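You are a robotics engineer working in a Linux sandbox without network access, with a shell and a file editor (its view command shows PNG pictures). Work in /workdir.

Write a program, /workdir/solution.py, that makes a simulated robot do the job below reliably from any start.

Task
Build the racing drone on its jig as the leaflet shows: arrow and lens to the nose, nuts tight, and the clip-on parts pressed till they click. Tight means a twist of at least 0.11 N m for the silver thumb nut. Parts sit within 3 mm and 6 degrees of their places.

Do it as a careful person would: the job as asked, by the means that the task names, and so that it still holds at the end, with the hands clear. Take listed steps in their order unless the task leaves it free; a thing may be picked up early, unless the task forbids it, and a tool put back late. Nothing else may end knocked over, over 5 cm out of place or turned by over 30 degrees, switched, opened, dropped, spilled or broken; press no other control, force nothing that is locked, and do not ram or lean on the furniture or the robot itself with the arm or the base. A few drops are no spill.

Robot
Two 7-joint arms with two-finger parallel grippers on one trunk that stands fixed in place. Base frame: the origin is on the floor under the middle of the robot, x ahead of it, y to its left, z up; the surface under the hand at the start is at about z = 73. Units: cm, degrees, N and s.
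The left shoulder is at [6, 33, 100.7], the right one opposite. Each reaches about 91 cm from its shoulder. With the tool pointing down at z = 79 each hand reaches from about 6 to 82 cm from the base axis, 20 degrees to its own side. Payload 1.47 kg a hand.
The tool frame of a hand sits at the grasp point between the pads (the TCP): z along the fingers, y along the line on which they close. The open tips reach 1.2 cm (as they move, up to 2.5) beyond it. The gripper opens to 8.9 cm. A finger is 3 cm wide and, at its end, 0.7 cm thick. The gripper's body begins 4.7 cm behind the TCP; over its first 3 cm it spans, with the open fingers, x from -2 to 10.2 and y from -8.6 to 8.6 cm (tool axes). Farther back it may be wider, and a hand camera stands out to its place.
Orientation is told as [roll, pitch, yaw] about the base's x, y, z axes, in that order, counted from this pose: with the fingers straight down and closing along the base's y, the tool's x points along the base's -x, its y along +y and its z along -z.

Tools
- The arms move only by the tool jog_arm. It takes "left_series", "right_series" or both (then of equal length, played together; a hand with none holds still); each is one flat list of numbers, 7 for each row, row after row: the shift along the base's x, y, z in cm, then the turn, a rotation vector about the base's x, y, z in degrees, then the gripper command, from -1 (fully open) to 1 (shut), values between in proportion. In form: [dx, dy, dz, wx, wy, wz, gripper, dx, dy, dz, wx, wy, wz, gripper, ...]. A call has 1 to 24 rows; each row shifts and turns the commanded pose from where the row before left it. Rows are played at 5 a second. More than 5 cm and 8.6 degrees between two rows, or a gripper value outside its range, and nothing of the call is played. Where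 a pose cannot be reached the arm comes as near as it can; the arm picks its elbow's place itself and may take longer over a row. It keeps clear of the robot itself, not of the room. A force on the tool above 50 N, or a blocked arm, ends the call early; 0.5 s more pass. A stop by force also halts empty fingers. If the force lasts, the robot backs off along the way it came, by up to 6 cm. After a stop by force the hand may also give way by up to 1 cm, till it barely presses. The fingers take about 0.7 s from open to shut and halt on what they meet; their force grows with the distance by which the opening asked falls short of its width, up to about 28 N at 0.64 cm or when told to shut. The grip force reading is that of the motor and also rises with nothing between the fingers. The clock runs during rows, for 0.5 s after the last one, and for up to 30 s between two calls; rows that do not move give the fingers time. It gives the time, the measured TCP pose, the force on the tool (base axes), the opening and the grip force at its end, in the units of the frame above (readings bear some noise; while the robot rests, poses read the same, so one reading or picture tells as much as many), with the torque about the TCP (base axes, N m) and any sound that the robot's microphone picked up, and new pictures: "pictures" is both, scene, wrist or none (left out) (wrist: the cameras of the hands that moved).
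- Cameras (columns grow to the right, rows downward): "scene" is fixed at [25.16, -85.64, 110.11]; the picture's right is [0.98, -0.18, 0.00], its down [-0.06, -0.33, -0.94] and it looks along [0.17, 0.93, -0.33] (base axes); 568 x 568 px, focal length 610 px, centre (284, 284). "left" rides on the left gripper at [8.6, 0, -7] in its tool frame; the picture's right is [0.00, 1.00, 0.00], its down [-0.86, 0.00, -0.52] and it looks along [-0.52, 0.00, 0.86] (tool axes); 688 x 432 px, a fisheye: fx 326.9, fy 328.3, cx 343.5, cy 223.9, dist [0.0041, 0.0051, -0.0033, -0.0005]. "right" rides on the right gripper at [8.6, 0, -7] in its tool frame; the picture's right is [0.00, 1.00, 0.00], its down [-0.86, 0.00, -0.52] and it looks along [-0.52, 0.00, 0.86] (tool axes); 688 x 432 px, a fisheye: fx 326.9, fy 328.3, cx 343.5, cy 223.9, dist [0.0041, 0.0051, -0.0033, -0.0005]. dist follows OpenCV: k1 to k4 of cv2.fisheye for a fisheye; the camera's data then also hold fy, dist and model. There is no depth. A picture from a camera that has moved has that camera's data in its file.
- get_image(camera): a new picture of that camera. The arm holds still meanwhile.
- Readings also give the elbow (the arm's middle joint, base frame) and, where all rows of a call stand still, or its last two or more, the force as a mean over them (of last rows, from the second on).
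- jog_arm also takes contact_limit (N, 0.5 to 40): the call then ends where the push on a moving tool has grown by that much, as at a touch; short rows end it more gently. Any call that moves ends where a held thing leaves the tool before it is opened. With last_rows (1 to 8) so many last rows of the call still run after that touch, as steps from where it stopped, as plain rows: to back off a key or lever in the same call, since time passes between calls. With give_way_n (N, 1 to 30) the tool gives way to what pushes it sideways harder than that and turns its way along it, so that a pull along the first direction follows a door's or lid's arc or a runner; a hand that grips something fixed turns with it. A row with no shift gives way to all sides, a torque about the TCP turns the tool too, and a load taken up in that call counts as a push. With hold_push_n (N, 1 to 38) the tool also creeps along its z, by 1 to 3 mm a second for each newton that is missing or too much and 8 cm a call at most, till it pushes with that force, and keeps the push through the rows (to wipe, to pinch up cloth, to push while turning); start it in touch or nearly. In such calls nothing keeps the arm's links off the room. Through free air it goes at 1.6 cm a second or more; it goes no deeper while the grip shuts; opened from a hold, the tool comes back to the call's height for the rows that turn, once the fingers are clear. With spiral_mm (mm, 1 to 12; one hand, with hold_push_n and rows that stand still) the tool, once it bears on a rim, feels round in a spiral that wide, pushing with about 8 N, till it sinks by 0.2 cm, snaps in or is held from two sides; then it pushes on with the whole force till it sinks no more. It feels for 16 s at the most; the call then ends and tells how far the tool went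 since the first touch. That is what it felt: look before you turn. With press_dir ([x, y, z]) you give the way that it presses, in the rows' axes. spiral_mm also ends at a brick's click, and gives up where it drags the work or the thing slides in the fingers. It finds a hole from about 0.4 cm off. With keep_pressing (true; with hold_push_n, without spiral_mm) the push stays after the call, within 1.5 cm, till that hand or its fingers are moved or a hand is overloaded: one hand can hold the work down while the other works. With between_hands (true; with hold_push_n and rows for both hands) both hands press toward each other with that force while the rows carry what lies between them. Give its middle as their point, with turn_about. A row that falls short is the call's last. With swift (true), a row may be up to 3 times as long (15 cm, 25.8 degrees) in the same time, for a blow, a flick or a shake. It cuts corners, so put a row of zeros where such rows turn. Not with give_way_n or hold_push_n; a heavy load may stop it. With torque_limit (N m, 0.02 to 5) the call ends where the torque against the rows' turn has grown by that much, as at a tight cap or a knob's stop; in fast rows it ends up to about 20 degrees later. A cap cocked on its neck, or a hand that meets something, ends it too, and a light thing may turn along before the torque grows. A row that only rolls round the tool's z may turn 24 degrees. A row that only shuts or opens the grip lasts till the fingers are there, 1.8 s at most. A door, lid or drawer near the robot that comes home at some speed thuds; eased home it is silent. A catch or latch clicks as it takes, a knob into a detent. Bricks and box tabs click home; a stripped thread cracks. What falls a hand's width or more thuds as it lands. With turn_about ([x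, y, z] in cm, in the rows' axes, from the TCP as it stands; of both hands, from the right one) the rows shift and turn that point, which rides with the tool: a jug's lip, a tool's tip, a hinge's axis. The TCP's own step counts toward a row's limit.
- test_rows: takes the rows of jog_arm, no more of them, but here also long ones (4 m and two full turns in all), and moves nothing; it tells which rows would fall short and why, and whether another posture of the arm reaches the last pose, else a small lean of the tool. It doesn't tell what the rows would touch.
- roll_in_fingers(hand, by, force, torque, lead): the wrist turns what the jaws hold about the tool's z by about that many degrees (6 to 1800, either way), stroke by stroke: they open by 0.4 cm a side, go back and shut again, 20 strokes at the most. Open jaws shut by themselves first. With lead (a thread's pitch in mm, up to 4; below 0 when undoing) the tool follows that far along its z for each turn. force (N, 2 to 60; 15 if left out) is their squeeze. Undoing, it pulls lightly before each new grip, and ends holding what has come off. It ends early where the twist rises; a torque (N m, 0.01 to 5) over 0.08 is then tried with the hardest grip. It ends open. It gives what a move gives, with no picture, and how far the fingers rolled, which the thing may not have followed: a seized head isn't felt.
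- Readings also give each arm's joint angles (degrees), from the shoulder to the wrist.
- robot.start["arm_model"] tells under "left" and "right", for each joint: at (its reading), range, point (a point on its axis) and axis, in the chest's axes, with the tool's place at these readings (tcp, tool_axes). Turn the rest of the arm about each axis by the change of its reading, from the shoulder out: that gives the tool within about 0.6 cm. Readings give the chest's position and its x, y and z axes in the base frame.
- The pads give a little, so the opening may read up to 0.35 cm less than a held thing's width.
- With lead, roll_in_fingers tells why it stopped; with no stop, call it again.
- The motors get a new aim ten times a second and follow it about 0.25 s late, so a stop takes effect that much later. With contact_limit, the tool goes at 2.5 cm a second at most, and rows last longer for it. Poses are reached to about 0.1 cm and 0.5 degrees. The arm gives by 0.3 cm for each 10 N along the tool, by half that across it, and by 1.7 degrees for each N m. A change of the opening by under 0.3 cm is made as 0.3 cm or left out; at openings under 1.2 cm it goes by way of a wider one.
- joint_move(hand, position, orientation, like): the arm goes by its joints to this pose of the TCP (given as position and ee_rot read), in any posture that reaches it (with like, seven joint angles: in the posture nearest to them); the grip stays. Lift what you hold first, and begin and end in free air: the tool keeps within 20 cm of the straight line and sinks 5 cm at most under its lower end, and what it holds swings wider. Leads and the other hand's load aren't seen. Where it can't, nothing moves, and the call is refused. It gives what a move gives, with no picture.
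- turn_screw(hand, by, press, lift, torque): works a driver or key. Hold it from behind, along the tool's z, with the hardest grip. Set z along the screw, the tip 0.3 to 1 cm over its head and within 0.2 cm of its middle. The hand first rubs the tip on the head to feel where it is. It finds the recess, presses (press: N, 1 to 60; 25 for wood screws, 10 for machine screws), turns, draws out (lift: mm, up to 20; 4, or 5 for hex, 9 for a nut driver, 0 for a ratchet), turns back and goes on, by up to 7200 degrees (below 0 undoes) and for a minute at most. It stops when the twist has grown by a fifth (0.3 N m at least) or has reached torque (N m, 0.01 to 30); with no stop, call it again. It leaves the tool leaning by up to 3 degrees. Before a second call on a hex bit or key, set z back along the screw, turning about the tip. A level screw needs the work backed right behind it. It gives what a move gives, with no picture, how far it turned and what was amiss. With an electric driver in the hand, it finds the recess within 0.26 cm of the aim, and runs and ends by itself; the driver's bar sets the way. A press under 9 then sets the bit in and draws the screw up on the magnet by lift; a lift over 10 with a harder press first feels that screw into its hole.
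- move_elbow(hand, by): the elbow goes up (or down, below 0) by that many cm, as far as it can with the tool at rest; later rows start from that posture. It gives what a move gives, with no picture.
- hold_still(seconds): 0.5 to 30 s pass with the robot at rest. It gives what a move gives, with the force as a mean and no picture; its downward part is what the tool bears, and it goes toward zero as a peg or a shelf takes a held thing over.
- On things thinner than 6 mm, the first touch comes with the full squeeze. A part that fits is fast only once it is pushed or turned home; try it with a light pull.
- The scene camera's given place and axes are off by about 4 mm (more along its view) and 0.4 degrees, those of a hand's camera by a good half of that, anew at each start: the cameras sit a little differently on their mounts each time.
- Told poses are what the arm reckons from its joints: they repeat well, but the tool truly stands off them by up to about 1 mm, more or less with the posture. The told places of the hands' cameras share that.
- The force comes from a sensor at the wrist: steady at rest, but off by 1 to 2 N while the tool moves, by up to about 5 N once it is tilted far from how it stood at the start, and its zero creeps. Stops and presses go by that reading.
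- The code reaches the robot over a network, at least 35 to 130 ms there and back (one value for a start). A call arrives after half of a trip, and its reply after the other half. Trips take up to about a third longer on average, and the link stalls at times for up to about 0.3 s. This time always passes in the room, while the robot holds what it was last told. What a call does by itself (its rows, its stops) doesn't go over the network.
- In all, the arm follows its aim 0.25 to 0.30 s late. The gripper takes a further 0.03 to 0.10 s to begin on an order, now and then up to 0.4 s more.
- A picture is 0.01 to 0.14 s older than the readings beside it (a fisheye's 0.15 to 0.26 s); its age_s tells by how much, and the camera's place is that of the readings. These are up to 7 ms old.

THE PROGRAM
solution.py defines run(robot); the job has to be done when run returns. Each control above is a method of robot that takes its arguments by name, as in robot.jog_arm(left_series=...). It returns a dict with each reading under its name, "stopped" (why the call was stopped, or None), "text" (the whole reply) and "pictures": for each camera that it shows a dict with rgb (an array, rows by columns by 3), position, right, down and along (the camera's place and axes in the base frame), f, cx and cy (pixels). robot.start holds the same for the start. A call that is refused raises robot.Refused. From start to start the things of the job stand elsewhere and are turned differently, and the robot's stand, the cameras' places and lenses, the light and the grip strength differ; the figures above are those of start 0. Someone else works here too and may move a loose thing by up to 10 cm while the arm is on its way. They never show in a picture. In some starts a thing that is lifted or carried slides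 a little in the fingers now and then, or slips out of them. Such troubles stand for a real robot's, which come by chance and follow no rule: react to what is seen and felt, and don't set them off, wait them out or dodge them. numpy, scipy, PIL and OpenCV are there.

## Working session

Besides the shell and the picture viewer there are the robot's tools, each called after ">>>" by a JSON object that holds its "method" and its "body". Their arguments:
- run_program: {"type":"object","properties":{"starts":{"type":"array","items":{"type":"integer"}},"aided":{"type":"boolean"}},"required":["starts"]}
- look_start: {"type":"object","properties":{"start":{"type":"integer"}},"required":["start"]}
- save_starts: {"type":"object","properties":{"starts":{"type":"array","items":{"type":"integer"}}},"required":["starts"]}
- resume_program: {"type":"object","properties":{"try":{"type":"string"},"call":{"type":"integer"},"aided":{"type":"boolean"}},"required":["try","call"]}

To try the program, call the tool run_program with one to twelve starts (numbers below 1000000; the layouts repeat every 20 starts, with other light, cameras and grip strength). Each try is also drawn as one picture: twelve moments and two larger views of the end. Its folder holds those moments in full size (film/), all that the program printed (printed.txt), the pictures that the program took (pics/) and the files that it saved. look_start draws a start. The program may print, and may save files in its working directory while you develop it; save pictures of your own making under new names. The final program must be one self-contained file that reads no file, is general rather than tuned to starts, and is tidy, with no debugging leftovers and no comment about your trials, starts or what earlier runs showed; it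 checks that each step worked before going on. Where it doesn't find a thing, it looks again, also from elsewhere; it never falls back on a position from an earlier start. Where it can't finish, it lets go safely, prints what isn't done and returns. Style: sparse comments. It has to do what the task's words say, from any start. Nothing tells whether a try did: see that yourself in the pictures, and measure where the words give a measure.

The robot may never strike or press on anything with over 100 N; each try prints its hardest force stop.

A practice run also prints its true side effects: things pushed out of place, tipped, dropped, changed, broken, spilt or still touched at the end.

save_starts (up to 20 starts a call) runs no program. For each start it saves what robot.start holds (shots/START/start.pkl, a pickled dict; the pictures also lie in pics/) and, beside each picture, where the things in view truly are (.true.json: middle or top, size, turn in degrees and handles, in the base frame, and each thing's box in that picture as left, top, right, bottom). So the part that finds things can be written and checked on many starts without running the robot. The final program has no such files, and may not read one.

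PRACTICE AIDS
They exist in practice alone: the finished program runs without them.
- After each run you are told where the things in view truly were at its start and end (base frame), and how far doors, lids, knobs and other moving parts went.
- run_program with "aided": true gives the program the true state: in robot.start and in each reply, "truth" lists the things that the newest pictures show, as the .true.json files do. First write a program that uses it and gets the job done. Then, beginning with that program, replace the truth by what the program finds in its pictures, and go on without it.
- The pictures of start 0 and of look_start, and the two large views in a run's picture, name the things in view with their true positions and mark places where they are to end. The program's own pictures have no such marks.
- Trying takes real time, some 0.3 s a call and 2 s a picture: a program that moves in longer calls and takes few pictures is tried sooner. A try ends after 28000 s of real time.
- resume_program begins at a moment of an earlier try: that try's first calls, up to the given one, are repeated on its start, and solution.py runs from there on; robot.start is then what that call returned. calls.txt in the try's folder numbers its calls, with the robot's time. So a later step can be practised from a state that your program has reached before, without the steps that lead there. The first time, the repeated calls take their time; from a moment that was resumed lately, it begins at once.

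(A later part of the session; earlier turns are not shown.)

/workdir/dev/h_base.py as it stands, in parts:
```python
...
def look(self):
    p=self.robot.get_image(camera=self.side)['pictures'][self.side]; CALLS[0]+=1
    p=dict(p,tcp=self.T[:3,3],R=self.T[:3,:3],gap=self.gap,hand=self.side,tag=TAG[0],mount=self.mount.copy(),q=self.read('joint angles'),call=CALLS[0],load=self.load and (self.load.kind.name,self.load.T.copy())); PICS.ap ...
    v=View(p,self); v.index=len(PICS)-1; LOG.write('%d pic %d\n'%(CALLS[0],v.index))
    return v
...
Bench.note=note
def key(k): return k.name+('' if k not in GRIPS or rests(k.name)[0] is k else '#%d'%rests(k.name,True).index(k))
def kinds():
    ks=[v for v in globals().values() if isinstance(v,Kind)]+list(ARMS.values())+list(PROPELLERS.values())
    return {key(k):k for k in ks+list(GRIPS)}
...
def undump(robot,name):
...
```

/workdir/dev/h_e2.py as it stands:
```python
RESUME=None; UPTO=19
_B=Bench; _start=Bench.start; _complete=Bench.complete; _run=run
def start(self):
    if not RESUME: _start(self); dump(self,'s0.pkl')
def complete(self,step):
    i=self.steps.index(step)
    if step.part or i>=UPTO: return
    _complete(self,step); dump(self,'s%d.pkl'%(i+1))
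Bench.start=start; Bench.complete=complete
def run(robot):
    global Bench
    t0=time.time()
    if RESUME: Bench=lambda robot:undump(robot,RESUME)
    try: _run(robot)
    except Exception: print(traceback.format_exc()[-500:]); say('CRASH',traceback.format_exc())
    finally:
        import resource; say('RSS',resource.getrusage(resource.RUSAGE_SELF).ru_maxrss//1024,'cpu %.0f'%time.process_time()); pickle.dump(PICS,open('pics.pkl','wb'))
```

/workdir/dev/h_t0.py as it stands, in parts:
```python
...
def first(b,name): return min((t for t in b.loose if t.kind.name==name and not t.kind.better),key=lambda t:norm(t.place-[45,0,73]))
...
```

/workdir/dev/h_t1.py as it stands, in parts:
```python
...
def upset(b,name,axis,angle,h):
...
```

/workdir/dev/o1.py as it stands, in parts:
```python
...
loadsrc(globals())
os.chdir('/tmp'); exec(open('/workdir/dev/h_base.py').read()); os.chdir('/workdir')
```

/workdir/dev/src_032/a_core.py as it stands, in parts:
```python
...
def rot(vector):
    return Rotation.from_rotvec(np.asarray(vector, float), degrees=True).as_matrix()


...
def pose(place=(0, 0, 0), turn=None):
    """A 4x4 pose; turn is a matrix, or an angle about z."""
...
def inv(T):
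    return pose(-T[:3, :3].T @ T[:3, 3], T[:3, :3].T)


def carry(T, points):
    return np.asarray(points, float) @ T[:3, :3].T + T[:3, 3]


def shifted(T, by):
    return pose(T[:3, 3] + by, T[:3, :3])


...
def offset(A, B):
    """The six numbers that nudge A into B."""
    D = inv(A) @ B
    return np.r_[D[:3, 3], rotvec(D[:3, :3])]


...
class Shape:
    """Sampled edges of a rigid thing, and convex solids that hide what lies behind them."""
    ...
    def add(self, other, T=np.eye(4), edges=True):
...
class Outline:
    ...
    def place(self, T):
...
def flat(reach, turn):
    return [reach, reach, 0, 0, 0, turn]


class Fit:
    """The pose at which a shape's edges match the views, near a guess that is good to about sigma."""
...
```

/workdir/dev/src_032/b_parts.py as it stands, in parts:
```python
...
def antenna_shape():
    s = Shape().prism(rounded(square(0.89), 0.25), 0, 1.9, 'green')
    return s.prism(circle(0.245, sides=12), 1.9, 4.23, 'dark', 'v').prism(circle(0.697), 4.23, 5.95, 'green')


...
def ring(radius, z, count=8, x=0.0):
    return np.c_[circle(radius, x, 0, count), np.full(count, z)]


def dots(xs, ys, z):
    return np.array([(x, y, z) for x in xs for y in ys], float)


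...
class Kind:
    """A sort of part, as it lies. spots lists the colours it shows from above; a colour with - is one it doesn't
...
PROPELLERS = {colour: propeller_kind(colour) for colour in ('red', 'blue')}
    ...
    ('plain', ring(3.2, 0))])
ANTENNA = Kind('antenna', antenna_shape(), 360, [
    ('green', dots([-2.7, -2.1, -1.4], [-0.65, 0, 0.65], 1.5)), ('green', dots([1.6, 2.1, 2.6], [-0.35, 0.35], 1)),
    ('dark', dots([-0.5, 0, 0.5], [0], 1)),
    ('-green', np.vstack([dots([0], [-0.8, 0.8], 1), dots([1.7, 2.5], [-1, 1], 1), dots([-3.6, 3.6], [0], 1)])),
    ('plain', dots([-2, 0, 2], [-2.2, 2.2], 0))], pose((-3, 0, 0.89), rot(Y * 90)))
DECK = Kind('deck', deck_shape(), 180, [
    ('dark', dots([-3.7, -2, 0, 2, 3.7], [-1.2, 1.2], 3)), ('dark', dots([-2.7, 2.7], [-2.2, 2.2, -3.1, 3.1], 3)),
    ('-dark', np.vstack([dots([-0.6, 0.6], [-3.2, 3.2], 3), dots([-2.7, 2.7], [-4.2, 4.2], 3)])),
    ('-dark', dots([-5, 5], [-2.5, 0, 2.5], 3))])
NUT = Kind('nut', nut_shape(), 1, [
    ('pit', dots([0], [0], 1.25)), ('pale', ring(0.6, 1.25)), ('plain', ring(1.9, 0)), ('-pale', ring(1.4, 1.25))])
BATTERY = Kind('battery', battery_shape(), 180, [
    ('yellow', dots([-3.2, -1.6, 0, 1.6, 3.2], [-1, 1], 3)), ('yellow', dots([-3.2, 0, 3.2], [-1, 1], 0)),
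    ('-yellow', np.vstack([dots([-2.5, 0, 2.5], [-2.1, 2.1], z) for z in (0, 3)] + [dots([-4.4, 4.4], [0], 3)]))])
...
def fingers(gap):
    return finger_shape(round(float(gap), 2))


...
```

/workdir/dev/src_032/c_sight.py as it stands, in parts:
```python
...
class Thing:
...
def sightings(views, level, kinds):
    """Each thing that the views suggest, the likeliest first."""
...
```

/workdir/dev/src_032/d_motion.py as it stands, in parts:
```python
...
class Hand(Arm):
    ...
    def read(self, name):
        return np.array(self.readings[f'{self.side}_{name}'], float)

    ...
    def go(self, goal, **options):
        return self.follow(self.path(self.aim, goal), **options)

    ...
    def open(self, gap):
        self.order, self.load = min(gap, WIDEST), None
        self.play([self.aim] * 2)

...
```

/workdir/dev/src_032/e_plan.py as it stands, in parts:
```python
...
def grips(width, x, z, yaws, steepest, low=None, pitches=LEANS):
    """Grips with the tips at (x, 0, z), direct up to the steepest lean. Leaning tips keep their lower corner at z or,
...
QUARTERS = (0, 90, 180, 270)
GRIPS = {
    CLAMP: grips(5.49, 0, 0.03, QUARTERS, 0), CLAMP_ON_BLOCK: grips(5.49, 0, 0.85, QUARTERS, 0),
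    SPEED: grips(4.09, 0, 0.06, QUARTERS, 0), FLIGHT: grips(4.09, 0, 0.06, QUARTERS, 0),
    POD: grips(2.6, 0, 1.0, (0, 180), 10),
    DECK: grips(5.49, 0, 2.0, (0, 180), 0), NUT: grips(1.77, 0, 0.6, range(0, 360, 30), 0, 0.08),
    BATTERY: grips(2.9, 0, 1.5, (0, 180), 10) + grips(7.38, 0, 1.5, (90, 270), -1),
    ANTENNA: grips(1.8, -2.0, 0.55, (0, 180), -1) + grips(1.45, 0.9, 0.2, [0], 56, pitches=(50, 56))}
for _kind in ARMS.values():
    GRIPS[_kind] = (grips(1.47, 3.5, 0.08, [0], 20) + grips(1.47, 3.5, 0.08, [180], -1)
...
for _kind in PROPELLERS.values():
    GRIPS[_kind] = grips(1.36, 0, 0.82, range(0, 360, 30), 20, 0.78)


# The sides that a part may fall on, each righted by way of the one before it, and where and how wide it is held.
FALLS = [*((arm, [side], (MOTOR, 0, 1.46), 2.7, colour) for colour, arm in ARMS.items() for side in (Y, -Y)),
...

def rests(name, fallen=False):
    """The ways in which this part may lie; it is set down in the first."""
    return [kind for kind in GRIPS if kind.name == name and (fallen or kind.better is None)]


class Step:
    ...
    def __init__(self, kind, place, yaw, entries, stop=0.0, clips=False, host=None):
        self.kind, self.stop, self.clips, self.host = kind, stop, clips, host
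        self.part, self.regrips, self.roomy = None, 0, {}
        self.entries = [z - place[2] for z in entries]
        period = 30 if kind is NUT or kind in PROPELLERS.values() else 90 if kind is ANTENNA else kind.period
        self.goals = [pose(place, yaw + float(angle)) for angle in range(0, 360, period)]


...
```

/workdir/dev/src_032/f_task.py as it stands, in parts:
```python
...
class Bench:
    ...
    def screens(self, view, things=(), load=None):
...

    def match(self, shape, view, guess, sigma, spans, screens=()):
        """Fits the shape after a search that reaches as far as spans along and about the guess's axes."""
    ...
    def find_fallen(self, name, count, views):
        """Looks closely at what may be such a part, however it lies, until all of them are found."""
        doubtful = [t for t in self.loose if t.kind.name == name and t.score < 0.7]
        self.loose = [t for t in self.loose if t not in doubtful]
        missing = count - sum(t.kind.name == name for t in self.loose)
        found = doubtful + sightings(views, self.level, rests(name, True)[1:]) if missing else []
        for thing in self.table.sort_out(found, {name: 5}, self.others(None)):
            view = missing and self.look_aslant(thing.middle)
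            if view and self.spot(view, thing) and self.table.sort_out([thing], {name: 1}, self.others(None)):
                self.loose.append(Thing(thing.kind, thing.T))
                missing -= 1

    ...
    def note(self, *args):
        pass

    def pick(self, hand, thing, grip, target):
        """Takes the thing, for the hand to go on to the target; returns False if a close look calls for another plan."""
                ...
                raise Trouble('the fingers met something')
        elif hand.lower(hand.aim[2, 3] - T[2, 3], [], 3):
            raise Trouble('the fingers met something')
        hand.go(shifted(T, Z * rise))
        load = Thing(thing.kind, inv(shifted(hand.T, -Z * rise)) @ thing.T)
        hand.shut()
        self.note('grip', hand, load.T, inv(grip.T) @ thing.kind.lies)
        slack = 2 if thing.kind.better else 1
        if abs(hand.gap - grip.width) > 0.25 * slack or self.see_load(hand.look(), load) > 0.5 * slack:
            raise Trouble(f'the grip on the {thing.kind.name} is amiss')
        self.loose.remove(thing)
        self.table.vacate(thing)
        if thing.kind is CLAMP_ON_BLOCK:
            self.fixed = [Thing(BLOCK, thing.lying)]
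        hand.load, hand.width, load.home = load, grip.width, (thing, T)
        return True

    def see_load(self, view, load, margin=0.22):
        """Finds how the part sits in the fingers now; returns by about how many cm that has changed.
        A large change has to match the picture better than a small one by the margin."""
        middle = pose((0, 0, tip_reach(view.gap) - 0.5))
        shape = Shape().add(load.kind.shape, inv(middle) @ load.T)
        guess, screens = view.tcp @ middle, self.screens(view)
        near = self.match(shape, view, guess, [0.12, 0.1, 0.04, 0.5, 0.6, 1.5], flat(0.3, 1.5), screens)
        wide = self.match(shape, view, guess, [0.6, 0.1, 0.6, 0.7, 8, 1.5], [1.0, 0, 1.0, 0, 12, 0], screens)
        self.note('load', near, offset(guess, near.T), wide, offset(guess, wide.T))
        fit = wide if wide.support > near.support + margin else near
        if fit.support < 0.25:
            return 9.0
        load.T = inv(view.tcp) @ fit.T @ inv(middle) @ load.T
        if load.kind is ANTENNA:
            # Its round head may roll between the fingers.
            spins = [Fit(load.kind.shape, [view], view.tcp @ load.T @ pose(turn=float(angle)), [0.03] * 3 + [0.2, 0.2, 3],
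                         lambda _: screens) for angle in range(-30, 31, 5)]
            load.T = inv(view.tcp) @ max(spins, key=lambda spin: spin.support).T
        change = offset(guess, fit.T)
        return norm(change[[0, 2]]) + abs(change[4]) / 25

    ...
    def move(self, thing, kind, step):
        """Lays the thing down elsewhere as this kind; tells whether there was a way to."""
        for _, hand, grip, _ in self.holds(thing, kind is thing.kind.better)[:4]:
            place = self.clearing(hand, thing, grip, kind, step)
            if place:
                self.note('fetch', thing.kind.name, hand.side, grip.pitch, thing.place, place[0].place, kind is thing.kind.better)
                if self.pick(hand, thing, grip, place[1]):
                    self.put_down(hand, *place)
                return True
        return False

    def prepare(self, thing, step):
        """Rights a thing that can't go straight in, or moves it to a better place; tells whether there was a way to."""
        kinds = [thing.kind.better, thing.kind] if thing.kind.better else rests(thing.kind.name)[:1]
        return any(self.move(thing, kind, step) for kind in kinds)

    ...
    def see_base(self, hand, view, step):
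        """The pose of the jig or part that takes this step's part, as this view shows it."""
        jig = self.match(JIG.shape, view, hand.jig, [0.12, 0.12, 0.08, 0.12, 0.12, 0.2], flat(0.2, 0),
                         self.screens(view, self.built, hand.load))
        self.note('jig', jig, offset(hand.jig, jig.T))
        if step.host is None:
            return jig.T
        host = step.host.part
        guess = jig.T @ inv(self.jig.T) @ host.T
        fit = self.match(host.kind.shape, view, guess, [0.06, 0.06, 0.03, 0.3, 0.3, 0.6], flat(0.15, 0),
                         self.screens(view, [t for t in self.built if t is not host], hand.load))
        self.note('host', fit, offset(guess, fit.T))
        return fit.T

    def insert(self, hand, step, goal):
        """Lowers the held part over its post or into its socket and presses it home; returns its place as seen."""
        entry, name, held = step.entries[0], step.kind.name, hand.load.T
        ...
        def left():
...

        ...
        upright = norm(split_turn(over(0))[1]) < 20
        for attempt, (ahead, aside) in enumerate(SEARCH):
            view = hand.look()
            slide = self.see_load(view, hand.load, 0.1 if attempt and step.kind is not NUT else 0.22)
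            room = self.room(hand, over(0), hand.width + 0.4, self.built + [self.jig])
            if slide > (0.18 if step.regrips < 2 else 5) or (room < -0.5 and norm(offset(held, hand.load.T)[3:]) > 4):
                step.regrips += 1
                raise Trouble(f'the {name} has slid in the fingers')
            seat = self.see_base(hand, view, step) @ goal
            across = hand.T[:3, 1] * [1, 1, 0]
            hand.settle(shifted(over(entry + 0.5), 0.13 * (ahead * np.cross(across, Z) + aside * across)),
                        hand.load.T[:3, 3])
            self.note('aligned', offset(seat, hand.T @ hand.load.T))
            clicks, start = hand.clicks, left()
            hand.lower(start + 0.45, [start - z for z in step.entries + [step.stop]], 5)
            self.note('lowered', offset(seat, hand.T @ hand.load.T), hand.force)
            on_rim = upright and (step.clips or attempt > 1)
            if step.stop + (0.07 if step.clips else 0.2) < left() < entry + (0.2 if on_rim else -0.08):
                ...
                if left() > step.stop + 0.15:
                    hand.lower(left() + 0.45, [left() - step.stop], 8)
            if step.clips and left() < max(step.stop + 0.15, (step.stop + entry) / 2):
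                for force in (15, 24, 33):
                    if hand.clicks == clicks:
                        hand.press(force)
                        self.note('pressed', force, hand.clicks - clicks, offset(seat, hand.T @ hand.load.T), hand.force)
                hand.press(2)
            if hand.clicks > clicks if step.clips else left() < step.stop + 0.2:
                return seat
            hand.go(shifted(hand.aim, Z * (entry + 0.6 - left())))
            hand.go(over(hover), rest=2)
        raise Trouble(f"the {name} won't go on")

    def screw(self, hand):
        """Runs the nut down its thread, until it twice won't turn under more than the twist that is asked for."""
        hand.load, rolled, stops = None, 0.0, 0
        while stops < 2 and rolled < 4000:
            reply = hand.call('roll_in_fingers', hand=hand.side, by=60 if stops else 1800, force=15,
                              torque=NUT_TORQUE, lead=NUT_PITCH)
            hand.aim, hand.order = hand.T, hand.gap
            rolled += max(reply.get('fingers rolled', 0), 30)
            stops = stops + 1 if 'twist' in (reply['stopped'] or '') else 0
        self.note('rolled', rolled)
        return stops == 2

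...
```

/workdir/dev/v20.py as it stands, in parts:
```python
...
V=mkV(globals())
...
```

```bash
cd /workdir; python - <<'E'
def sub(p,*pairs):
    s=open(p).read()
    for a,b in pairs:
        assert s.count(a)==1,(p,a,s.count(a)); s=s.replace(a,b)
    open(p,'w').write(s)
sub('src/b_parts.py',
("ANTENNA = Kind('antenna', antenna_shape(), 360, [","""ANTENNA = Kind('antenna', antenna_shape(), 90, [
    ('green', dots([-0.6, 0.6], [-0.6, 0.6], 1.5)), ('green', ring(0.4, 5.5)), ('clear', ring(2.2, 5.5))])
LYING_ANTENNA = Kind('antenna', ANTENNA.shape, 360, ["""),
("pose((-3, 0, 0.89), rot(Y * 90)))","pose((-3, 0, 0.89), rot(Y * 90)), ANTENNA)"))
sub('src/e_plan.py',
("    ANTENNA: grips(1.8, -2.0, 0.55, (0, 180), -1) + grips(1.45, 0.9, 0.2, [0], 56, pitches=(50, 56))}\n",
 "    LYING_ANTENNA: grips(1.8, -2.0, 0.55, (0, 180), -1) + grips(1.45, 0.9, 0.2, [0], 56, pitches=(44, 50, 56))}\n"
 "for _grip in GRIPS[LYING_ANTENNA]:\n    _grip.release = inv(LYING_ANTENNA.lies) @ _grip.T\n"),
("""    GRIPS[_kind] = grips(1.36, 0, 0.82, range(0, 360, 30), 20, 0.78)

""","""    GRIPS[_kind] = grips(1.36, 0, 0.82, range(0, 360, 30), 20, 0.78)
AS_LAID_OUT = list(GRIPS)
GRIPS[ANTENNA] = grips(1.8, 0, 0.85, QUARTERS, 10)
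"""),
('''def rests(name, fallen=False):
    """The ways in which this part may lie; it is set down in the first."""
    return [kind for kind in GRIPS if kind.name == name and (fallen or kind.better is None)]''',
'''def rests(name, upset=False):
    """The ways in which this part may lie; there are more once it has been upset."""
    return [kind for kind in (GRIPS if upset else AS_LAID_OUT) if kind.name == name]'''),
("else 90 if kind is ANTENNA else kind.period","else kind.period"))
sub('src/f_task.py',
("""        found = doubtful + sightings(views, self.level, rests(name, True)[1:]) if missing else []
""","""        kinds = [kind for kind in rests(name, True) if kind not in AS_LAID_OUT]
        found = doubtful + sightings(views, self.level, kinds) if missing else []
"""),
("self.see_load(hand.look(), load) > 0.5 * slack","self.see_load(hand.look(), load, swing=0) > 0.5 * slack"),
('''    def see_load(self, view, load, margin=0.22):
        """Finds how the part sits in the fingers now; returns by about how many cm that has changed.
        A large change has to match the picture better than a small one by the margin."""''',
'''    def see_load(self, view, load, margin=0.22, swing=12):
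        """Finds how the part sits in the fingers now, having swung by up to this angle; returns by about how many cm
        that has changed. A large change has to match the picture better than a small one by the margin."""'''),
("[0.6, 0.1, 0.6, 0.7, 8, 1.5], [1.0, 0, 1.0, 0, 12, 0], screens)","[0.6, 0.1, 0.6, 0.7, 0.6 + 0.6 * swing, 1.5],\n                          [1.0, 0, 1.0, 0, swing, 0], screens)"),
('''        if load.kind is ANTENNA:
            # Its round head may roll between the fingers.
            spins = [Fit(load.kind.shape, [view], view.tcp @ load.T @ pose(turn=float(angle)), [0.03] * 3 + [0.2, 0.2, 3],
                         lambda _: screens) for angle in range(-30, 31, 5)]
            load.T = inv(view.tcp) @ max(spins, key=lambda spin: spin.support).T
''',''),
("""                if self.pick(hand, thing, grip, place[1]):
""","""                if self.pick(hand, thing, grip, place[1]):
                    self.upset.add(kind.name)
"""),
("if thing.kind.better else rests(thing.kind.name)[:1]","if thing.kind.better else [step.kind]"),
('''        """The pose of the jig or part that takes this step's part, as this view shows it."""''',
 '''        """The pose of the jig or part that takes this step's part: as this view shows it, and as it should be."""'''),
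("""            return jig.T
        host""","""            return jig.T, jig.T
        host"""),
("[0.06, 0.06, 0.03, 0.3, 0.3, 0.6], flat(0.15, 0),","[0.06, 0.06, 0.03, 0.3, 0.3, 3], flat(0.15, 5),"),
("""offset(guess, fit.T))
        return fit.T
""","""offset(guess, fit.T))
        return fit.T, guess
"""),
("            seat = self.see_base(hand, view, step) @ goal\n","            base, straight = self.see_base(hand, view, step)\n            seat = base @ goal\n"),
("""            if hand.clicks > clicks if step.clips else left() < step.stop + 0.2:
                return seat
""","""            if step.clips and hand.clicks > clicks:
                if step.kind in PROPELLERS.values():
                    self.straighten(hand, straight)
                return pose(carry(hand.T, hand.load.T[:3, 3]) - Z * left(), seat[:3, :3])
            if not step.clips and left() < step.stop + 0.2:
                return seat
"""),
("""    def screw(self, hand):
""",'''    def straighten(self, hand, arm):
        """Eases a motor arm, which has play on its post, into this pose by the propeller that has just clicked on."""
        aside = carry(inv(arm) @ hand.T, hand.load.T[:3, 3])[1]
        if 0.1 < abs(aside) < 0.8:
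            hand.aim = hand.T
            hand.go(shifted(hand.aim, -aside * arm[:3, 1]), rest=2, contact_limit=5)
        self.note('straightened', round(aside, 2), carry(inv(arm) @ hand.T, hand.load.T[:3, 3]), hand.force)

    def screw(self, hand):
'''))
s=open('dev/h_base.py').read()
s=s.replace("def key(k): return k.name+('' if k not in GRIPS or rests(k.name)[0] is k else","def key(k): return k.name+('' if k not in GRIPS or rests(k.name)[0] is k else")
E
cat > dev/v35.py <<'E'
exec(open('/workdir/dev/v20.py').read().split("if __name__")[0])
import re
K=kinds(); R=[]
Bench.note=lambda s,w,*a:R.append((w,a))
for run in sorted(glob.glob(sys.argv[1])):
    P=pickle.load(open(run+'/pics.pkl','rb')); L=open(run+'/log.txt').read().split('\n'); n=0; out=[]; first=True
    for l in L:
        m=re.match(r'# STATE s(\d+)',l)
        if m: n=int(m[1]); first=True
        m=re.match(r'\d+ pic (\d+)',l)
        if m: pic=int(m[1])
        v=[float(x) for x in re.findall(r'-?\d+\.\d*',l)]
        if l.startswith('# host') and first:
            b=undump(None,run+'/s%d.pkl'%n); p=P[pic]; hand=[h for h in b.hands if h.side==p['hand']][0]; hand.load=Thing(K[p['load'][0]],p['load'][1])
            T,g=b.see_base(hand,V(p),b.steps[n]); f=R[-1][1][0]; first=False
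            out.append('| %.2f>%.2f y%+.1f>%+.1f'%(v[0],f.support,v[-1],offset(g,T)[5]))
        if l.startswith('# check') and n>=14: out.append('c%.2f'%np.hypot(v[1],v[2]))
    print(run[5:],' '.join(out))
E
python dev/build.py h_base.py h_e2.py; timeout 500 python dev/v35.py 'runs/032_start*'
```

```text
2010 lines
032_start60 | 0.64>0.36 y+0.4>+0.2 c0.04 | 0.60>0.60 y-0.6>-0.8 c0.02 | 0.43>0.42 y+0.0>-0.0 c0.09 | 0.10>0.53 y+0.1>+2.5 c0.39 | 0.20>0.64 y+0.4>+4.2 c0.44 c0.48 c0.42
032_start61 | 0.41>0.37 y-0.0>+1.1 c0.04 | 0.59>0.62 y+1.4>+1.9 c0.06 | 0.56>0.46 y+0.8>+1.5 c0.03 | 0.45>0.43 y+0.0>+0.0 c0.09 | 0.63>0.63 y+1.3>+2.3 c0.09
032_start62 | 0.31>0.36 y-0.2>-2.3 c0.24 | 0.68>0.68 y-0.1>-0.1 c0.05 | 0.55>0.56 y+0.1>+0.4 c0.06 | 0.52>0.54 y+0.2>+0.4 c0.05 | 0.59>0.69 y+0.6>+1.0 c0.12
032_start63 | 0.65>0.72 y+0.3>+0.7 c0.05 | 0.51>0.56 y-1.5>-2.8 c0.04 | 0.24>0.41 y+0.1>+1.5 c0.25 | 0.40>0.43 y+0.5>+1.5 c0.04 | 0.70>0.74 y+1.4>+2.3 c0.00
032_start64 | 0.42>0.41 y+0.2>+0.5 c0.17 | 0.70>0.72 y+0.3>+0.4 c0.06 | 0.54>0.55 y-0.1>+0.0 c0.06 | 0.56>0.55 y+0.4>+0.6 c0.13 | 0.60>0.60 y-0.1>-0.1 c0.08
032_start65 | 0.35>0.31 y+0.3>+2.7 c0.19 | 0.53>0.54 y+0.4>+0.6 c0.07 | 0.38>0.45 y+1.0>+1.7 c0.21 | 0.62>0.64 y+0.2>+0.3 c0.08 | 0.52>0.49 y+0.5>+1.8 c0.16
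032_start66 | 0.33>0.37 y-0.0>-1.3 c0.14 | 0.39>0.38 y-0.0>-0.1 c0.20 | 0.58>0.59 y-0.0>-0.0 c0.03 | 0.63>0.62 y+0.6>+1.0 c0.06 | 0.37>0.67 y+0.9>+3.8 c0.25
032_start67 | 0.29>0.52 y-0.4>+1.1 c0.16 | 0.65>0.64 y+0.9>+1.4 c0.03 | 0.54>0.57 y+0.6>+1.2 c0.13 | 0.55>0.59 y+0.9>+1.5 c0.07 | 0.50>0.51 y+0.7>+1.4 c0.05
032_start68 | 0.61>0.62 y+0.1>+0.2 c0.05 | 0.62>0.62 y+0.8>+1.4 c0.00 | 0.54>0.55 y+0.3>+1.1 c0.03 | 0.64>0.64 y+0.1>+0.1 c0.10 | 0.42>0.45 y+0.6>+0.9 c0.14
032_start69 | 0.37>0.40 y+0.3>+0.8 c0.12 | 0.45>0.55 y+0.6>+2.5 c0.05 | 0.47>0.40 y+0.6>+1.6 c0.03 | 0.62>0.60 y+0.0>+0.1 c0.12 | 0.63>0.61 y+0.4>+1.1 c0.11
```

```bash
cd /workdir; python - <<'E'
def sub(p,*pairs):
    s=open(p).read()
    for a,b in pairs:
        assert s.count(a)==1,(p,a,s.count(a)); s=s.replace(a,b)
    open(p,'w').write(s)
s=open('src/f_task.py').read(); i=s.index("        host = step.host.part\n"); j=s.index("        self.note('host'")
sub('src/f_task.py',(s[i:j],'''        host = step.host.part
        parts, play = ([host] + [t for t in self.built if t.kind is NUT], 0) if host.kind is DECK else ([host], 5)
        shape = Shape()
        for part in parts:
            shape.add(part.kind.shape, inv(host.T) @ part.T)
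        guess = jig.T @ inv(self.jig.T) @ host.T
        fit = self.match(shape, view, guess, [0.06, 0.06, 0.03, 0.3, 0.3, 0.5 + play / 2], flat(0.15, play),
                         self.screens(view, [t for t in self.built if t not in parts], hand.load))
'''))
E
cat > dev/v36.py <<'E'
exec(open('/workdir/dev/v20.py').read().split("if __name__")[0])
import re
K=kinds(); R=[]
Bench.note=lambda s,w,*a:R.append((w,a))
for run in sorted(glob.glob(sys.argv[1])):
    P=pickle.load(open(run+'/pics.pkl','rb')); L=open(run+'/log.txt').read().split('\n'); n=0; out=[]; first=True
    for l in L:
        m=re.match(r'# STATE s(\d+)',l)
        if m: n=int(m[1]); first=True
        m=re.match(r'\d+ pic (\d+)',l)
        if m: pic=int(m[1])
        v=[float(x) for x in re.findall(r'-?\d+\.\d*',l)]
        if n!=14: continue
        if l.startswith('# host') and first:
            b=undump(None,run+'/s%d.pkl'%n); p=P[pic]; hand=[h for h in b.hands if h.side==p['hand']][0]; hand.load=Thing(K[p['load'][0]],p['load'][1])
            T,g=b.see_base(hand,V(p),b.steps[n]); f=R[-1][1][0]; first=False
            out.append('old %.2f %s new %.2f %s'%(v[0],np.array(v[1:])[[0,1,2,5]],f.support,offset(g,T)[[0,1,2,5]]))
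        if l.startswith('# check'):
            w=V(P[pic]); f=b.match(BATTERY.shape,w,g@pose((0,0,3.1)),[.3,.3,.2,1,1,3],flat(.5,4),b.screens(w,b.built))
            out.append('true %.2f %s'%(f.support,offset(g@pose((0,0,3.1)),f.T)[[0,1,2,5]]))
    print(run[14:],' '.join(out))
E
python dev/build.py h_base.py h_e2.py; timeout 500 python dev/v36.py 'runs/032_start*'
```

```text
2014 lines
60 old 0.64 [0.09 0.02 0.   0.36] new 0.58 [ 0.05 -0.    0.01  0.26] true 0.92 [0.08 0.04 0.05 0.48]
61 old 0.41 [ 0.01 -0.02 -0.   -0.01] new 0.56 [ 0.01 -0.    0.01  0.21] true 0.82 [-0.04 -0.03  0.13 -0.01]
62 old 0.31 [-0.11  0.02 -0.01 -0.17] new 0.61 [-0.01  0.01  0.01  0.28] true 0.65 [ 0.15 -0.02  0.02  0.23]
63 old 0.65 [-0.02  0.01  0.    0.31] new 0.70 [-0.01  0.01  0.01  0.2 ] true 0.94 [ 0.02 -0.    0.11  0.47]
64 old 0.42 [-0.05  0.01 -0.    0.17] new 0.62 [0.04 0.   0.01 0.17] true 0.86 [ 0.11  0.04  0.06 -0.28]
65 old 0.35 [ 0.11  0.09 -0.01  0.33] new 0.60 [-0.03 -0.    0.    0.23] true 0.67 [-0.05 -0.05 -0.04 -0.28]
66 old 0.33 [-0.06  0.02 -0.   -0.04] new 0.64 [ 0.04 -0.    0.01  0.22] true 0.71 [ 0.08  0.01 -0.04  1.3 ]
67 old 0.29 [-0.06  0.04 -0.   -0.36] new 0.58 [ 0.   -0.01 -0.01  0.22] true 0.65 [ 0.07 -0.06 -0.04  2.49]
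68 old 0.61 [-0.01 -0.01 -0.    0.11] new 0.64 [ 0.03 -0.01  0.02  0.14] true 0.92 [-0.02  0.03  0.1  -0.35]
69 old 0.37 [ 0.01  0.04 -0.    0.31] new 0.57 [0.01 0.04 0.01 0.17] true 0.71 [-0.1   0.05 -0.04 -0.95]
```

>>> {"method": "run_program", "body": {"starts": [70,71,72,73,74,75,76,77]}}

```text
start 70: the program ran to its end; ended at 1554 s after 492 calls; force stops 0; side effects: none; picture: runs/035_start70/film.png
truly, at the start (base frame, cm): red motor arm middle [32.3, 11.4, 74.5], turned 86.0 degrees; blue motor arm middle [36.8, -25.7, 74.5], turned 122.0 degrees; red motor arm middle [40.4, 17.7, 74.5], turned 55.0 degrees; blue motor arm middle [64.7, -27.6, 74.5], turned 59.0 degrees; gold clamp plate middle [58.5, 18.0, 74.3], turned -90.0 degrees; green speed board middle [66.0, 36.6, 73.4], turned 100.0 degrees; purple flight board middle [50.1, 17.2, 73.4], turned -71.0 degrees; drone top deck middle [51.5, -21.9, 74.7], turned -108.0 degrees; orange camera pod middle [32.8, -0.2, 74.3], turned 76.0 degrees; green antenna mount middle [46.5, -32.4, 73.9], turned 113.0 degrees; silver thumb nut middle [52.8, -36.5, 73.6], turned 36.0 degrees; silver thumb nut middle [65.7, 12.0, 73.6], turned -150.0 degrees; silver thumb nut middle [33.0, -13.3, 73.6], turned 47.0 degrees; silver thumb nut middle [28.7, -42.5, 73.6], turned 60.0 degrees; yellow clip-in battery middle [64.7, 1.4, 74.6], turned 27.0 degrees; red quick-release propeller middle [34.8, 32.9, 73.8], turned -142.0 degrees
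truly, at the end (base frame, cm): red motor arm middle [53.5, -6.9, 76.2], turned -45.0 degrees; blue motor arm middle [43.4, -6.8, 76.2], turned -137.0 degrees; red motor arm middle [43.4, 2.9, 76.2], turned 136.0 degrees; blue motor arm middle [53.4, 3.1, 76.2], turned 46.0 degrees; gold clamp plate middle [48.5, -2.0, 75.4], turned -90.0 degrees; green speed board middle [48.5, -2.0, 76.0], turned 90.0 degrees; purple flight board middle [48.5, -2.0, 76.8], turned -90.0 degrees; drone top deck middle [48.5, -2.0, 77.3], turned -90.0 degrees; orange camera pod middle [42.2, -2.0, 76.1], turned -90.0 degrees; green antenna mount middle [54.3, -2.0, 77.7], turned 0.0 degrees; silver thumb nut middle [51.2, 0.7, 79.3], turned 26.0 degrees; silver thumb nut middle [45.8, 0.7, 79.3], turned 84.0 degrees; yellow clip-in battery middle [48.5, -2.0, 80.3], turned 91.0 degrees; red quick-release propeller middle [56.3, -8.8, 77.9], turned 176.0 degrees; blue quick-release propeller middle [39.8, -8.9, 77.9], turned 173.0 degrees; red quick-release propeller middle [41.5, 5.5, 77.9], turned 57.0 degrees
The drone is built.

start 71: the program ran to its end; ended at 1468 s after 471 calls; force stops 0; side effects: none; picture: runs/035_start71/film.png
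truly, at the start (base frame, cm): red motor arm middle [25.2, 15.9, 74.5], turned 103.0 degrees; blue motor arm middle [30.3, -18.8, 74.5], turned -91.0 degrees; red motor arm middle [33.1, 16.7, 74.5], turned 93.0 degrees; blue motor arm middle [43.5, -20.1, 74.5], turned 55.0 degrees; gold clamp plate middle [51.7, 21.9, 74.3], turned -73.0 degrees; green speed board middle [59.9, 0.2, 73.4], turned 154.0 degrees; purple flight board middle [42.9, 21.7, 73.4], turned -99.0 degrees; drone top deck middle [27.5, -6.2, 74.7], turned -79.0 degrees; orange camera pod middle [24.0, -25.2, 74.3], turned -13.0 degrees; green antenna mount middle [59.3, -11.2, 73.9], turned -80.0 degrees; silver thumb nut middle [56.1, -24.2, 73.6], turned 83.0 degrees; silver thumb nut middle [46.2, -46.8, 73.6], turned -92.0 degrees; silver thumb nut middle [39.4, -34.4, 73.6], turned 51.0 degrees; silver thumb nut middle [50.9, -17.6, 73.6], turned -121.0 degrees; yellow clip-in battery middle [59.0, 9.6, 74.6], turned -100.0 degrees; red quick-release propeller middle [37.5, 35.5, 73.8], turned -101.0 degrees
truly, at the end (base frame, cm): red motor arm middle [38.5, 3.0, 76.2], turned 136.0 degrees; blue motor arm middle [38.4, -6.9, 76.2], turned -136.0 degrees; red motor arm middle [48.5, -6.8, 76.3], turned -44.0 degrees; blue motor arm middle [48.5, 3.0, 76.2], turned 45.0 degrees; gold clamp plate middle [43.5, -2.0, 75.4], turned -90.0 degrees; green speed board middle [43.5, -1.9, 76.0], turned 90.0 degrees; purple flight board middle [43.5, -1.9, 76.8], turned -90.0 degrees; drone top deck middle [43.5, -1.9, 77.3], turned -90.0 degrees; orange camera pod middle [37.1, -1.9, 76.1], turned -90.0 degrees; green antenna mount middle [49.3, -1.9, 77.7], turned 90.0 degrees; silver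 thumb nut middle [46.2, -4.6, 79.3], turned 72.0 degrees; silver thumb nut middle [40.8, 0.8, 79.3], turned -71.0 degrees; silver thumb nut middle [46.2, 0.8, 79.3], turned 48.0 degrees; silver thumb nut middle [40.8, -4.6, 79.3], turned -126.0 degrees; yellow clip-in battery middle [43.5, -1.9, 80.3], turned -90.0 degrees; red quick-release propeller middle [50.8, -8.9, 77.9], turned -154.0 degrees
The drone is built.

start 72: the program ran to its end; ended at 1556 s after 493 calls; force stops 0; side effects: none; picture: runs/035_start72/film.png
truly, at the start (base frame, cm): red motor arm middle [48.5, 31.0, 74.5], turned -1.0 degrees; blue motor arm middle [24.5, -20.2, 74.5], turned -101.0 degrees; red motor arm middle [29.5, 27.9, 74.5], turned -162.0 degrees; blue motor arm middle [40.6, -17.8, 74.5], turned 178.0 degrees; gold clamp plate middle [52.0, 22.1, 74.3], turned -85.0 degrees; green speed board middle [45.1, 53.6, 73.4], turned 160.0 degrees; purple flight board middle [27.9, 7.8, 73.4], turned 92.0 degrees; drone top deck middle [54.1, -44.8, 74.7], turned 67.0 degrees; orange camera pod middle [25.4, 16.8, 74.3], turned 75.0 degrees; green antenna mount middle [59.8, 1.4, 73.9], turned -150.0 degrees; silver thumb nut middle [49.2, -32.6, 73.6], turned 98.0 degrees; silver thumb nut middle [55.2, -0.7, 73.6], turned 89.0 degrees; silver thumb nut middle [51.2, -15.5, 73.6], turned -48.0 degrees; silver thumb nut middle [50.1, -7.9, 73.6], turned -98.0 degrees; yellow clip-in battery middle [58.5, 12.2, 74.6], turned 168.0 degrees; red quick-release propeller middle [37.7, 41.9, 73.8], turned -8.0 degrees
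truly, at the end (base frame, cm): red motor arm middle [38.4, 8.0, 76.2], turned 136.0 degrees; blue motor arm middle [48.4, 8.1, 76.2], turned 45.0 degrees; red motor arm middle [48.4, -2.0, 76.2], turned -45.0 degrees; blue motor arm middle [38.4, -1.9, 76.2], turned -136.0 degrees; gold clamp plate middle [43.4, 3.1, 75.4], turned -90.0 degrees; green speed board middle [43.5, 3.0, 76.0], turned 90.0 degrees; purple flight board middle [43.5, 3.0, 76.8], turned -90.0 degrees; drone top deck middle [43.4, 3.1, 77.3], turned 90.0 degrees; orange camera pod middle [37.1, 3.1, 76.1], turned -89.0 degrees; green antenna mount middle [49.3, 3.1, 77.7], turned 0.0 degrees; silver thumb nut middle [40.8, 5.8, 79.3], turned 119.0 degrees; silver thumb nut middle [40.8, 0.4, 79.3], turned 56.0 degrees; silver thumb nut middle [46.2, 5.8, 79.3], turned -74.0 degrees; silver thumb nut middle [46.2, 0.4, 79.3], turned -135.0 degrees; yellow clip-in battery middle [43.4, 3.1, 80.3], turned 90.0 degrees; red quick-release propeller middle [50.5, -5.7, 77.9], turned -64.0 degrees
The drone is built.

start 73: the program ran to its end; ended at 1568 s after 520 calls; force stops 0; side effects: none; picture: runs/035_start73/film.png
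truly, at the start (base frame, cm): red motor arm middle [30.4, 35.0, 74.5], turned 67.0 degrees; blue motor arm middle [31.6, -5.7, 74.5], turned -82.0 degrees; red motor arm middle [47.8, 31.5, 74.5], turned 74.0 degrees; blue motor arm middle [38.8, -8.0, 74.5], turned -88.0 degrees; gold clamp plate middle [59.6, 36.2, 74.3], turned -95.0 degrees; green speed board middle [28.4, 10.5, 73.4], turned -18.0 degrees; purple flight board middle [62.7, 23.7, 73.4], turned -81.0 degrees; drone top deck middle [54.5, -3.2, 74.7], turned -72.0 degrees; orange camera pod middle [37.7, 5.3, 74.3], turned 79.0 degrees; green antenna mount middle [28.6, 5.1, 73.9], turned -128.0 degrees; silver thumb nut middle [65.9, -3.7, 73.6], turned -176.0 degrees; silver thumb nut middle [44.1, -0.5, 73.6], turned 67.0 degrees; silver thumb nut middle [44.6, -6.6, 73.6], turned -128.0 degrees; silver thumb nut middle [65.5, 1.4, 73.6], turned -74.0 degrees; yellow clip-in battery middle [31.3, 23.9, 74.6], turned 50.0 degrees; red quick-release propeller middle [46.5, 55.6, 73.8], turned -114.0 degrees
truly, at the end (base frame, cm): red motor arm middle [43.4, 17.9, 76.2], turned 137.0 degrees; blue motor arm middle [53.3, 18.1, 76.2], turned 46.0 degrees; red motor arm middle [53.4, 8.0, 76.2], turned -46.0 degrees; blue motor arm middle [43.4, 8.1, 76.2], turned -136.0 degrees; gold clamp plate middle [48.4, 13.0, 75.4], turned -90.0 degrees; green speed board middle [48.5, 13.1, 76.0], turned 90.0 degrees; purple flight board middle [48.5, 13.1, 76.8], turned -90.0 degrees; drone top deck middle [48.4, 13.0, 77.3], turned -90.0 degrees; orange camera pod middle [42.1, 13.1, 76.1], turned -91.0 degrees; green antenna mount middle [54.3, 13.1, 77.7], turned 0.0 degrees; silver thumb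 nut middle [45.8, 15.8, 79.3], turned 174.0 degrees; silver thumb nut middle [51.2, 15.8, 79.3], turned -40.0 degrees; yellow clip-in battery middle [48.4, 13.0, 80.3], turned 91.0 degrees; red quick-release propeller middle [39.6, 21.7, 77.9], turned -152.0 degrees; blue quick-release propeller middle [39.6, 4.6, 77.9], turned -96.0 degrees; red quick-release propeller middle [56.5, 3.9, 77.9], turned -5.0 degrees
the grip on the red arm is amiss
The drone is built.

start 74: the program ran to its end; ended at 1467 s after 463 calls; force stops 0; side effects: none; picture: runs/035_start74/film.png
truly, at the start (base frame, cm): red motor arm middle [29.6, 25.4, 74.5], turned -91.0 degrees; blue motor arm middle [24.2, -11.5, 74.5], turned 99.0 degrees; red motor arm middle [38.9, 26.6, 74.5], turned 147.0 degrees; blue motor arm middle [33.7, -12.8, 74.5], turned -90.0 degrees; gold clamp plate middle [50.3, 31.5, 74.3], turned -89.0 degrees; green speed board middle [53.5, 22.6, 73.4], turned -160.0 degrees; purple flight board middle [27.1, 9.2, 73.4], turned 119.0 degrees; drone top deck middle [50.3, -16.2, 74.7], turned -4.0 degrees; orange camera pod middle [25.8, -2.1, 74.3], turned -94.0 degrees; green antenna mount middle [40.0, -21.0, 73.9], turned -39.0 degrees; silver thumb nut middle [43.2, -10.6, 73.6], turned 66.0 degrees; silver thumb nut middle [45.7, 19.8, 73.6], turned -9.0 degrees; silver thumb nut middle [54.5, -6.6, 73.6], turned 77.0 degrees; silver thumb nut middle [30.6, 2.5, 73.6], turned 136.0 degrees; yellow clip-in battery middle [57.6, 14.4, 74.6], turned 14.0 degrees; red quick-release propeller middle [36.5, 42.6, 73.8], turned -126.0 degrees
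truly, at the end (base frame, cm): red motor arm middle [38.5, 12.9, 76.2], turned 137.0 degrees; blue motor arm middle [48.4, 13.1, 76.2], turned 46.0 degrees; red motor arm middle [48.5, 2.9, 76.2], turned -46.0 degrees; blue motor arm middle [38.6, 3.0, 76.2], turned -135.0 degrees; gold clamp plate middle [43.5, 8.0, 75.4], turned -90.0 degrees; drone top deck middle [43.5, 7.9, 77.3], turned -90.0 degrees; orange camera pod middle [37.2, 8.0, 76.1], turned -91.0 degrees; green antenna mount middle [49.3, 8.0, 77.7], turned -90.0 degrees; silver thumb nut middle [40.8, 10.7, 79.3], turned 63.0 degrees; silver thumb nut middle [40.8, 5.3, 79.3], turned -77.0 degrees; silver thumb nut middle [46.2, 10.7, 79.3], turned 73.0 degrees; silver thumb nut middle [46.2, 5.3, 79.3], turned 85.0 degrees; yellow clip-in battery middle [43.5, 7.9, 80.3], turned 90.0 degrees; red quick-release propeller middle [51.2, 1.0, 77.9], turned 174.0 degrees; blue quick-release propeller middle [36.5, -0.3, 77.9], turned 25.0 degrees; red quick-release propeller middle [34.5, 15.0, 77.9], turned -63.0 degrees
The drone is built.

start 75: the program ran to its end; ended at 1621 s after 562 calls; force stops 0; side effects: none; picture: runs/035_start75/film.png
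truly, at the start (base frame, cm): red motor arm middle [43.9, 25.2, 74.5], turned -86.0 degrees; blue motor arm middle [45.1, -4.4, 74.5], turned 72.0 degrees; red motor arm middle [58.6, 30.9, 74.5], turned -139.0 degrees; blue motor arm middle [48.0, -17.9, 74.5], turned 139.0 degrees; gold clamp plate middle [72.7, 31.0, 74.3], turned -70.0 degrees; green speed board middle [63.6, 39.7, 73.4], turned 14.0 degrees; purple flight board middle [66.3, 50.9, 73.4], turned -38.0 degrees; drone top deck middle [66.7, -11.5, 74.7], turned 78.0 degrees; orange camera pod middle [55.6, 21.9, 74.3], turned 113.0 degrees; green antenna mount middle [48.3, 15.9, 73.9], turned -157.0 degrees; silver thumb nut middle [82.8, -18.2, 73.6], turned 130.0 degrees; silver thumb nut middle [46.3, 4.7, 73.6], turned 104.0 degrees; silver thumb nut middle [70.4, -24.5, 73.6], turned -62.0 degrees; silver thumb nut middle [67.9, -4.2, 73.6], turned 168.0 degrees; yellow clip-in battery middle [70.9, 21.0, 74.6], turned 94.0 degrees; red quick-release propeller middle [51.2, 54.1, 73.8], turned 46.0 degrees
truly, at the end (base frame, cm): red motor arm middle [58.3, 12.9, 76.2], turned 138.0 degrees; blue motor arm middle [58.5, 3.1, 76.2], turned -136.0 degrees; red motor arm middle [68.4, 3.0, 76.2], turned -46.0 degrees; blue motor arm middle [68.5, 13.1, 76.2], turned 45.0 degrees; gold clamp plate middle [63.5, 8.0, 75.4], turned -90.0 degrees; green speed board middle [63.5, 8.0, 76.0], turned -90.0 degrees; purple flight board middle [63.5, 8.0, 76.8], turned -90.0 degrees; drone top deck middle [63.5, 8.0, 77.3], turned 90.0 degrees; orange camera pod middle [57.1, 8.1, 76.1], turned -90.0 degrees; green antenna mount middle [69.3, 8.1, 77.7], turned -90.0 degrees; silver thumb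 nut middle [66.2, 10.8, 79.3], turned 29.0 degrees; silver thumb nut middle [66.2, 5.4, 79.3], turned 73.0 degrees; silver thumb nut middle [60.8, 10.8, 79.3], turned -67.0 degrees; silver thumb nut middle [60.8, 5.4, 79.3], turned 140.0 degrees; yellow clip-in battery middle [63.5, 8.0, 80.3], turned 90.0 degrees; red quick-release propeller middle [71.5, -1.2, 77.9], turned -6.0 degrees
the deck has slid in the fingers
the nut is no longer where it was
The drone is built.

start 76: the program ran to its end; ended at 1598 s after 518 calls; force stops 0; side effects: none; picture: runs/035_start76/film.png
truly, at the start (base frame, cm): red motor arm middle [33.8, 35.1, 74.5], turned -95.0 degrees; blue motor arm middle [29.6, -13.4, 74.5], turned 55.0 degrees; red motor arm middle [37.9, 22.3, 74.5], turned -161.0 degrees; blue motor arm middle [37.6, -3.5, 74.5], turned -178.0 degrees; gold clamp plate middle [49.4, 26.9, 74.3], turned -102.0 degrees; green speed board middle [46.3, 38.4, 73.4], turned -57.0 degrees; purple flight board middle [55.2, 39.4, 73.4], turned -17.0 degrees; drone top deck middle [42.1, -12.4, 74.7], turned 50.0 degrees; orange camera pod middle [22.5, 9.5, 74.3], turned -40.0 degrees; green antenna mount middle [58.8, 17.1, 73.9], turned 42.0 degrees; silver thumb nut middle [28.9, 9.4, 73.6], turned 105.0 degrees; silver thumb nut middle [29.8, 5.4, 73.6], turned 61.0 degrees; silver thumb nut middle [58.4, 8.1, 73.6], turned 2.0 degrees; silver thumb nut middle [48.1, -20.6, 73.6], turned 115.0 degrees; yellow clip-in battery middle [54.4, -14.7, 74.6], turned -7.0 degrees; red quick-release propeller middle [32.9, 50.4, 73.8], turned 47.0 degrees
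truly, at the end (base frame, cm): red motor arm middle [38.5, 13.0, 76.2], turned 135.0 degrees; blue motor arm middle [38.5, 3.0, 76.2], turned -134.0 degrees; red motor arm middle [48.4, 3.0, 76.2], turned -46.0 degrees; blue motor arm middle [48.4, 13.0, 76.2], turned 46.0 degrees; gold clamp plate middle [43.5, 8.0, 75.4], turned -90.0 degrees; green speed board middle [43.5, 7.9, 76.0], turned -90.0 degrees; purple flight board middle [43.5, 7.9, 76.8], turned -90.0 degrees; drone top deck middle [43.5, 7.9, 77.3], turned 90.0 degrees; orange camera pod middle [37.2, 8.0, 76.1], turned -89.0 degrees; green antenna mount middle [49.3, 8.0, 77.7], turned 0.0 degrees; silver thumb nut middle [46.2, 10.7, 79.3], turned -30.0 degrees; silver thumb nut middle [40.8, 10.7, 79.3], turned 110.0 degrees; yellow clip-in battery middle [43.5, 7.9, 80.3], turned -90.0 degrees; red quick-release propeller middle [50.9, -1.1, 77.9], turned -35.0 degrees; blue quick-release propeller middle [36.3, 0.6, 77.9], turned 85.0 degrees; red quick-release propeller middle [34.8, 16.9, 77.9], turned -156.0 degrees
The drone is built.

start 77: the program ran to its end; ended at 1435 s after 463 calls; force stops 0; side effects: none; picture: runs/035_start77/film.png
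truly, at the start (base frame, cm): red motor arm middle [32.3, 30.8, 74.5], turned 89.0 degrees; blue motor arm middle [34.1, -15.0, 74.5], turned -39.0 degrees; red motor arm middle [41.8, 35.3, 74.5], turned 122.0 degrees; blue motor arm middle [48.2, -16.0, 74.5], turned 175.0 degrees; gold clamp plate middle [65.3, 29.5, 74.3], turned -77.0 degrees; green speed board middle [28.7, 51.8, 73.4], turned 98.0 degrees; purple flight board middle [55.1, 42.5, 73.4], turned -91.0 degrees; drone top deck middle [58.8, -8.1, 74.7], turned -90.0 degrees; orange camera pod middle [55.6, 29.5, 74.3], turned -117.0 degrees; green antenna mount middle [46.0, -21.2, 73.9], turned 165.0 degrees; silver thumb nut middle [39.6, 25.8, 73.6], turned 121.0 degrees; silver thumb nut middle [51.4, -8.4, 73.6], turned -120.0 degrees; silver thumb nut middle [35.0, 18.5, 73.6], turned -84.0 degrees; silver thumb nut middle [67.7, -0.4, 73.6], turned 66.0 degrees; yellow clip-in battery middle [65.1, 12.9, 74.6], turned -8.0 degrees; red quick-release propeller middle [40.1, 55.0, 73.8], turned -77.0 degrees
truly, at the end (base frame, cm): red motor arm middle [43.5, 17.9, 76.2], turned 137.0 degrees; blue motor arm middle [53.4, 18.0, 76.2], turned 45.0 degrees; red motor arm middle [53.3, 7.9, 76.2], turned -47.0 degrees; blue motor arm middle [43.4, 8.2, 76.2], turned -138.0 degrees; gold clamp plate middle [48.5, 13.0, 75.4], turned -90.0 degrees; green speed board middle [48.5, 13.0, 76.0], turned 90.0 degrees; purple flight board middle [48.5, 13.0, 76.8], turned -90.0 degrees; drone top deck middle [48.5, 13.0, 77.3], turned -90.0 degrees; orange camera pod middle [42.2, 13.1, 76.1], turned -90.0 degrees; green antenna mount middle [54.3, 13.0, 77.7], turned -1.0 degrees; silver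 thumb nut middle [51.2, 10.3, 79.3], turned 82.0 degrees; silver thumb nut middle [51.2, 15.7, 79.3], turned -124.0 degrees; silver thumb nut middle [45.8, 10.3, 79.3], turned -128.0 degrees; silver thumb nut middle [45.8, 15.7, 79.3], turned 27.0 degrees; yellow clip-in battery middle [48.5, 13.0, 80.3], turned -91.0 degrees; red quick-release propeller middle [55.2, 5.2, 77.9], turned -125.0 degrees
The drone is built.
```

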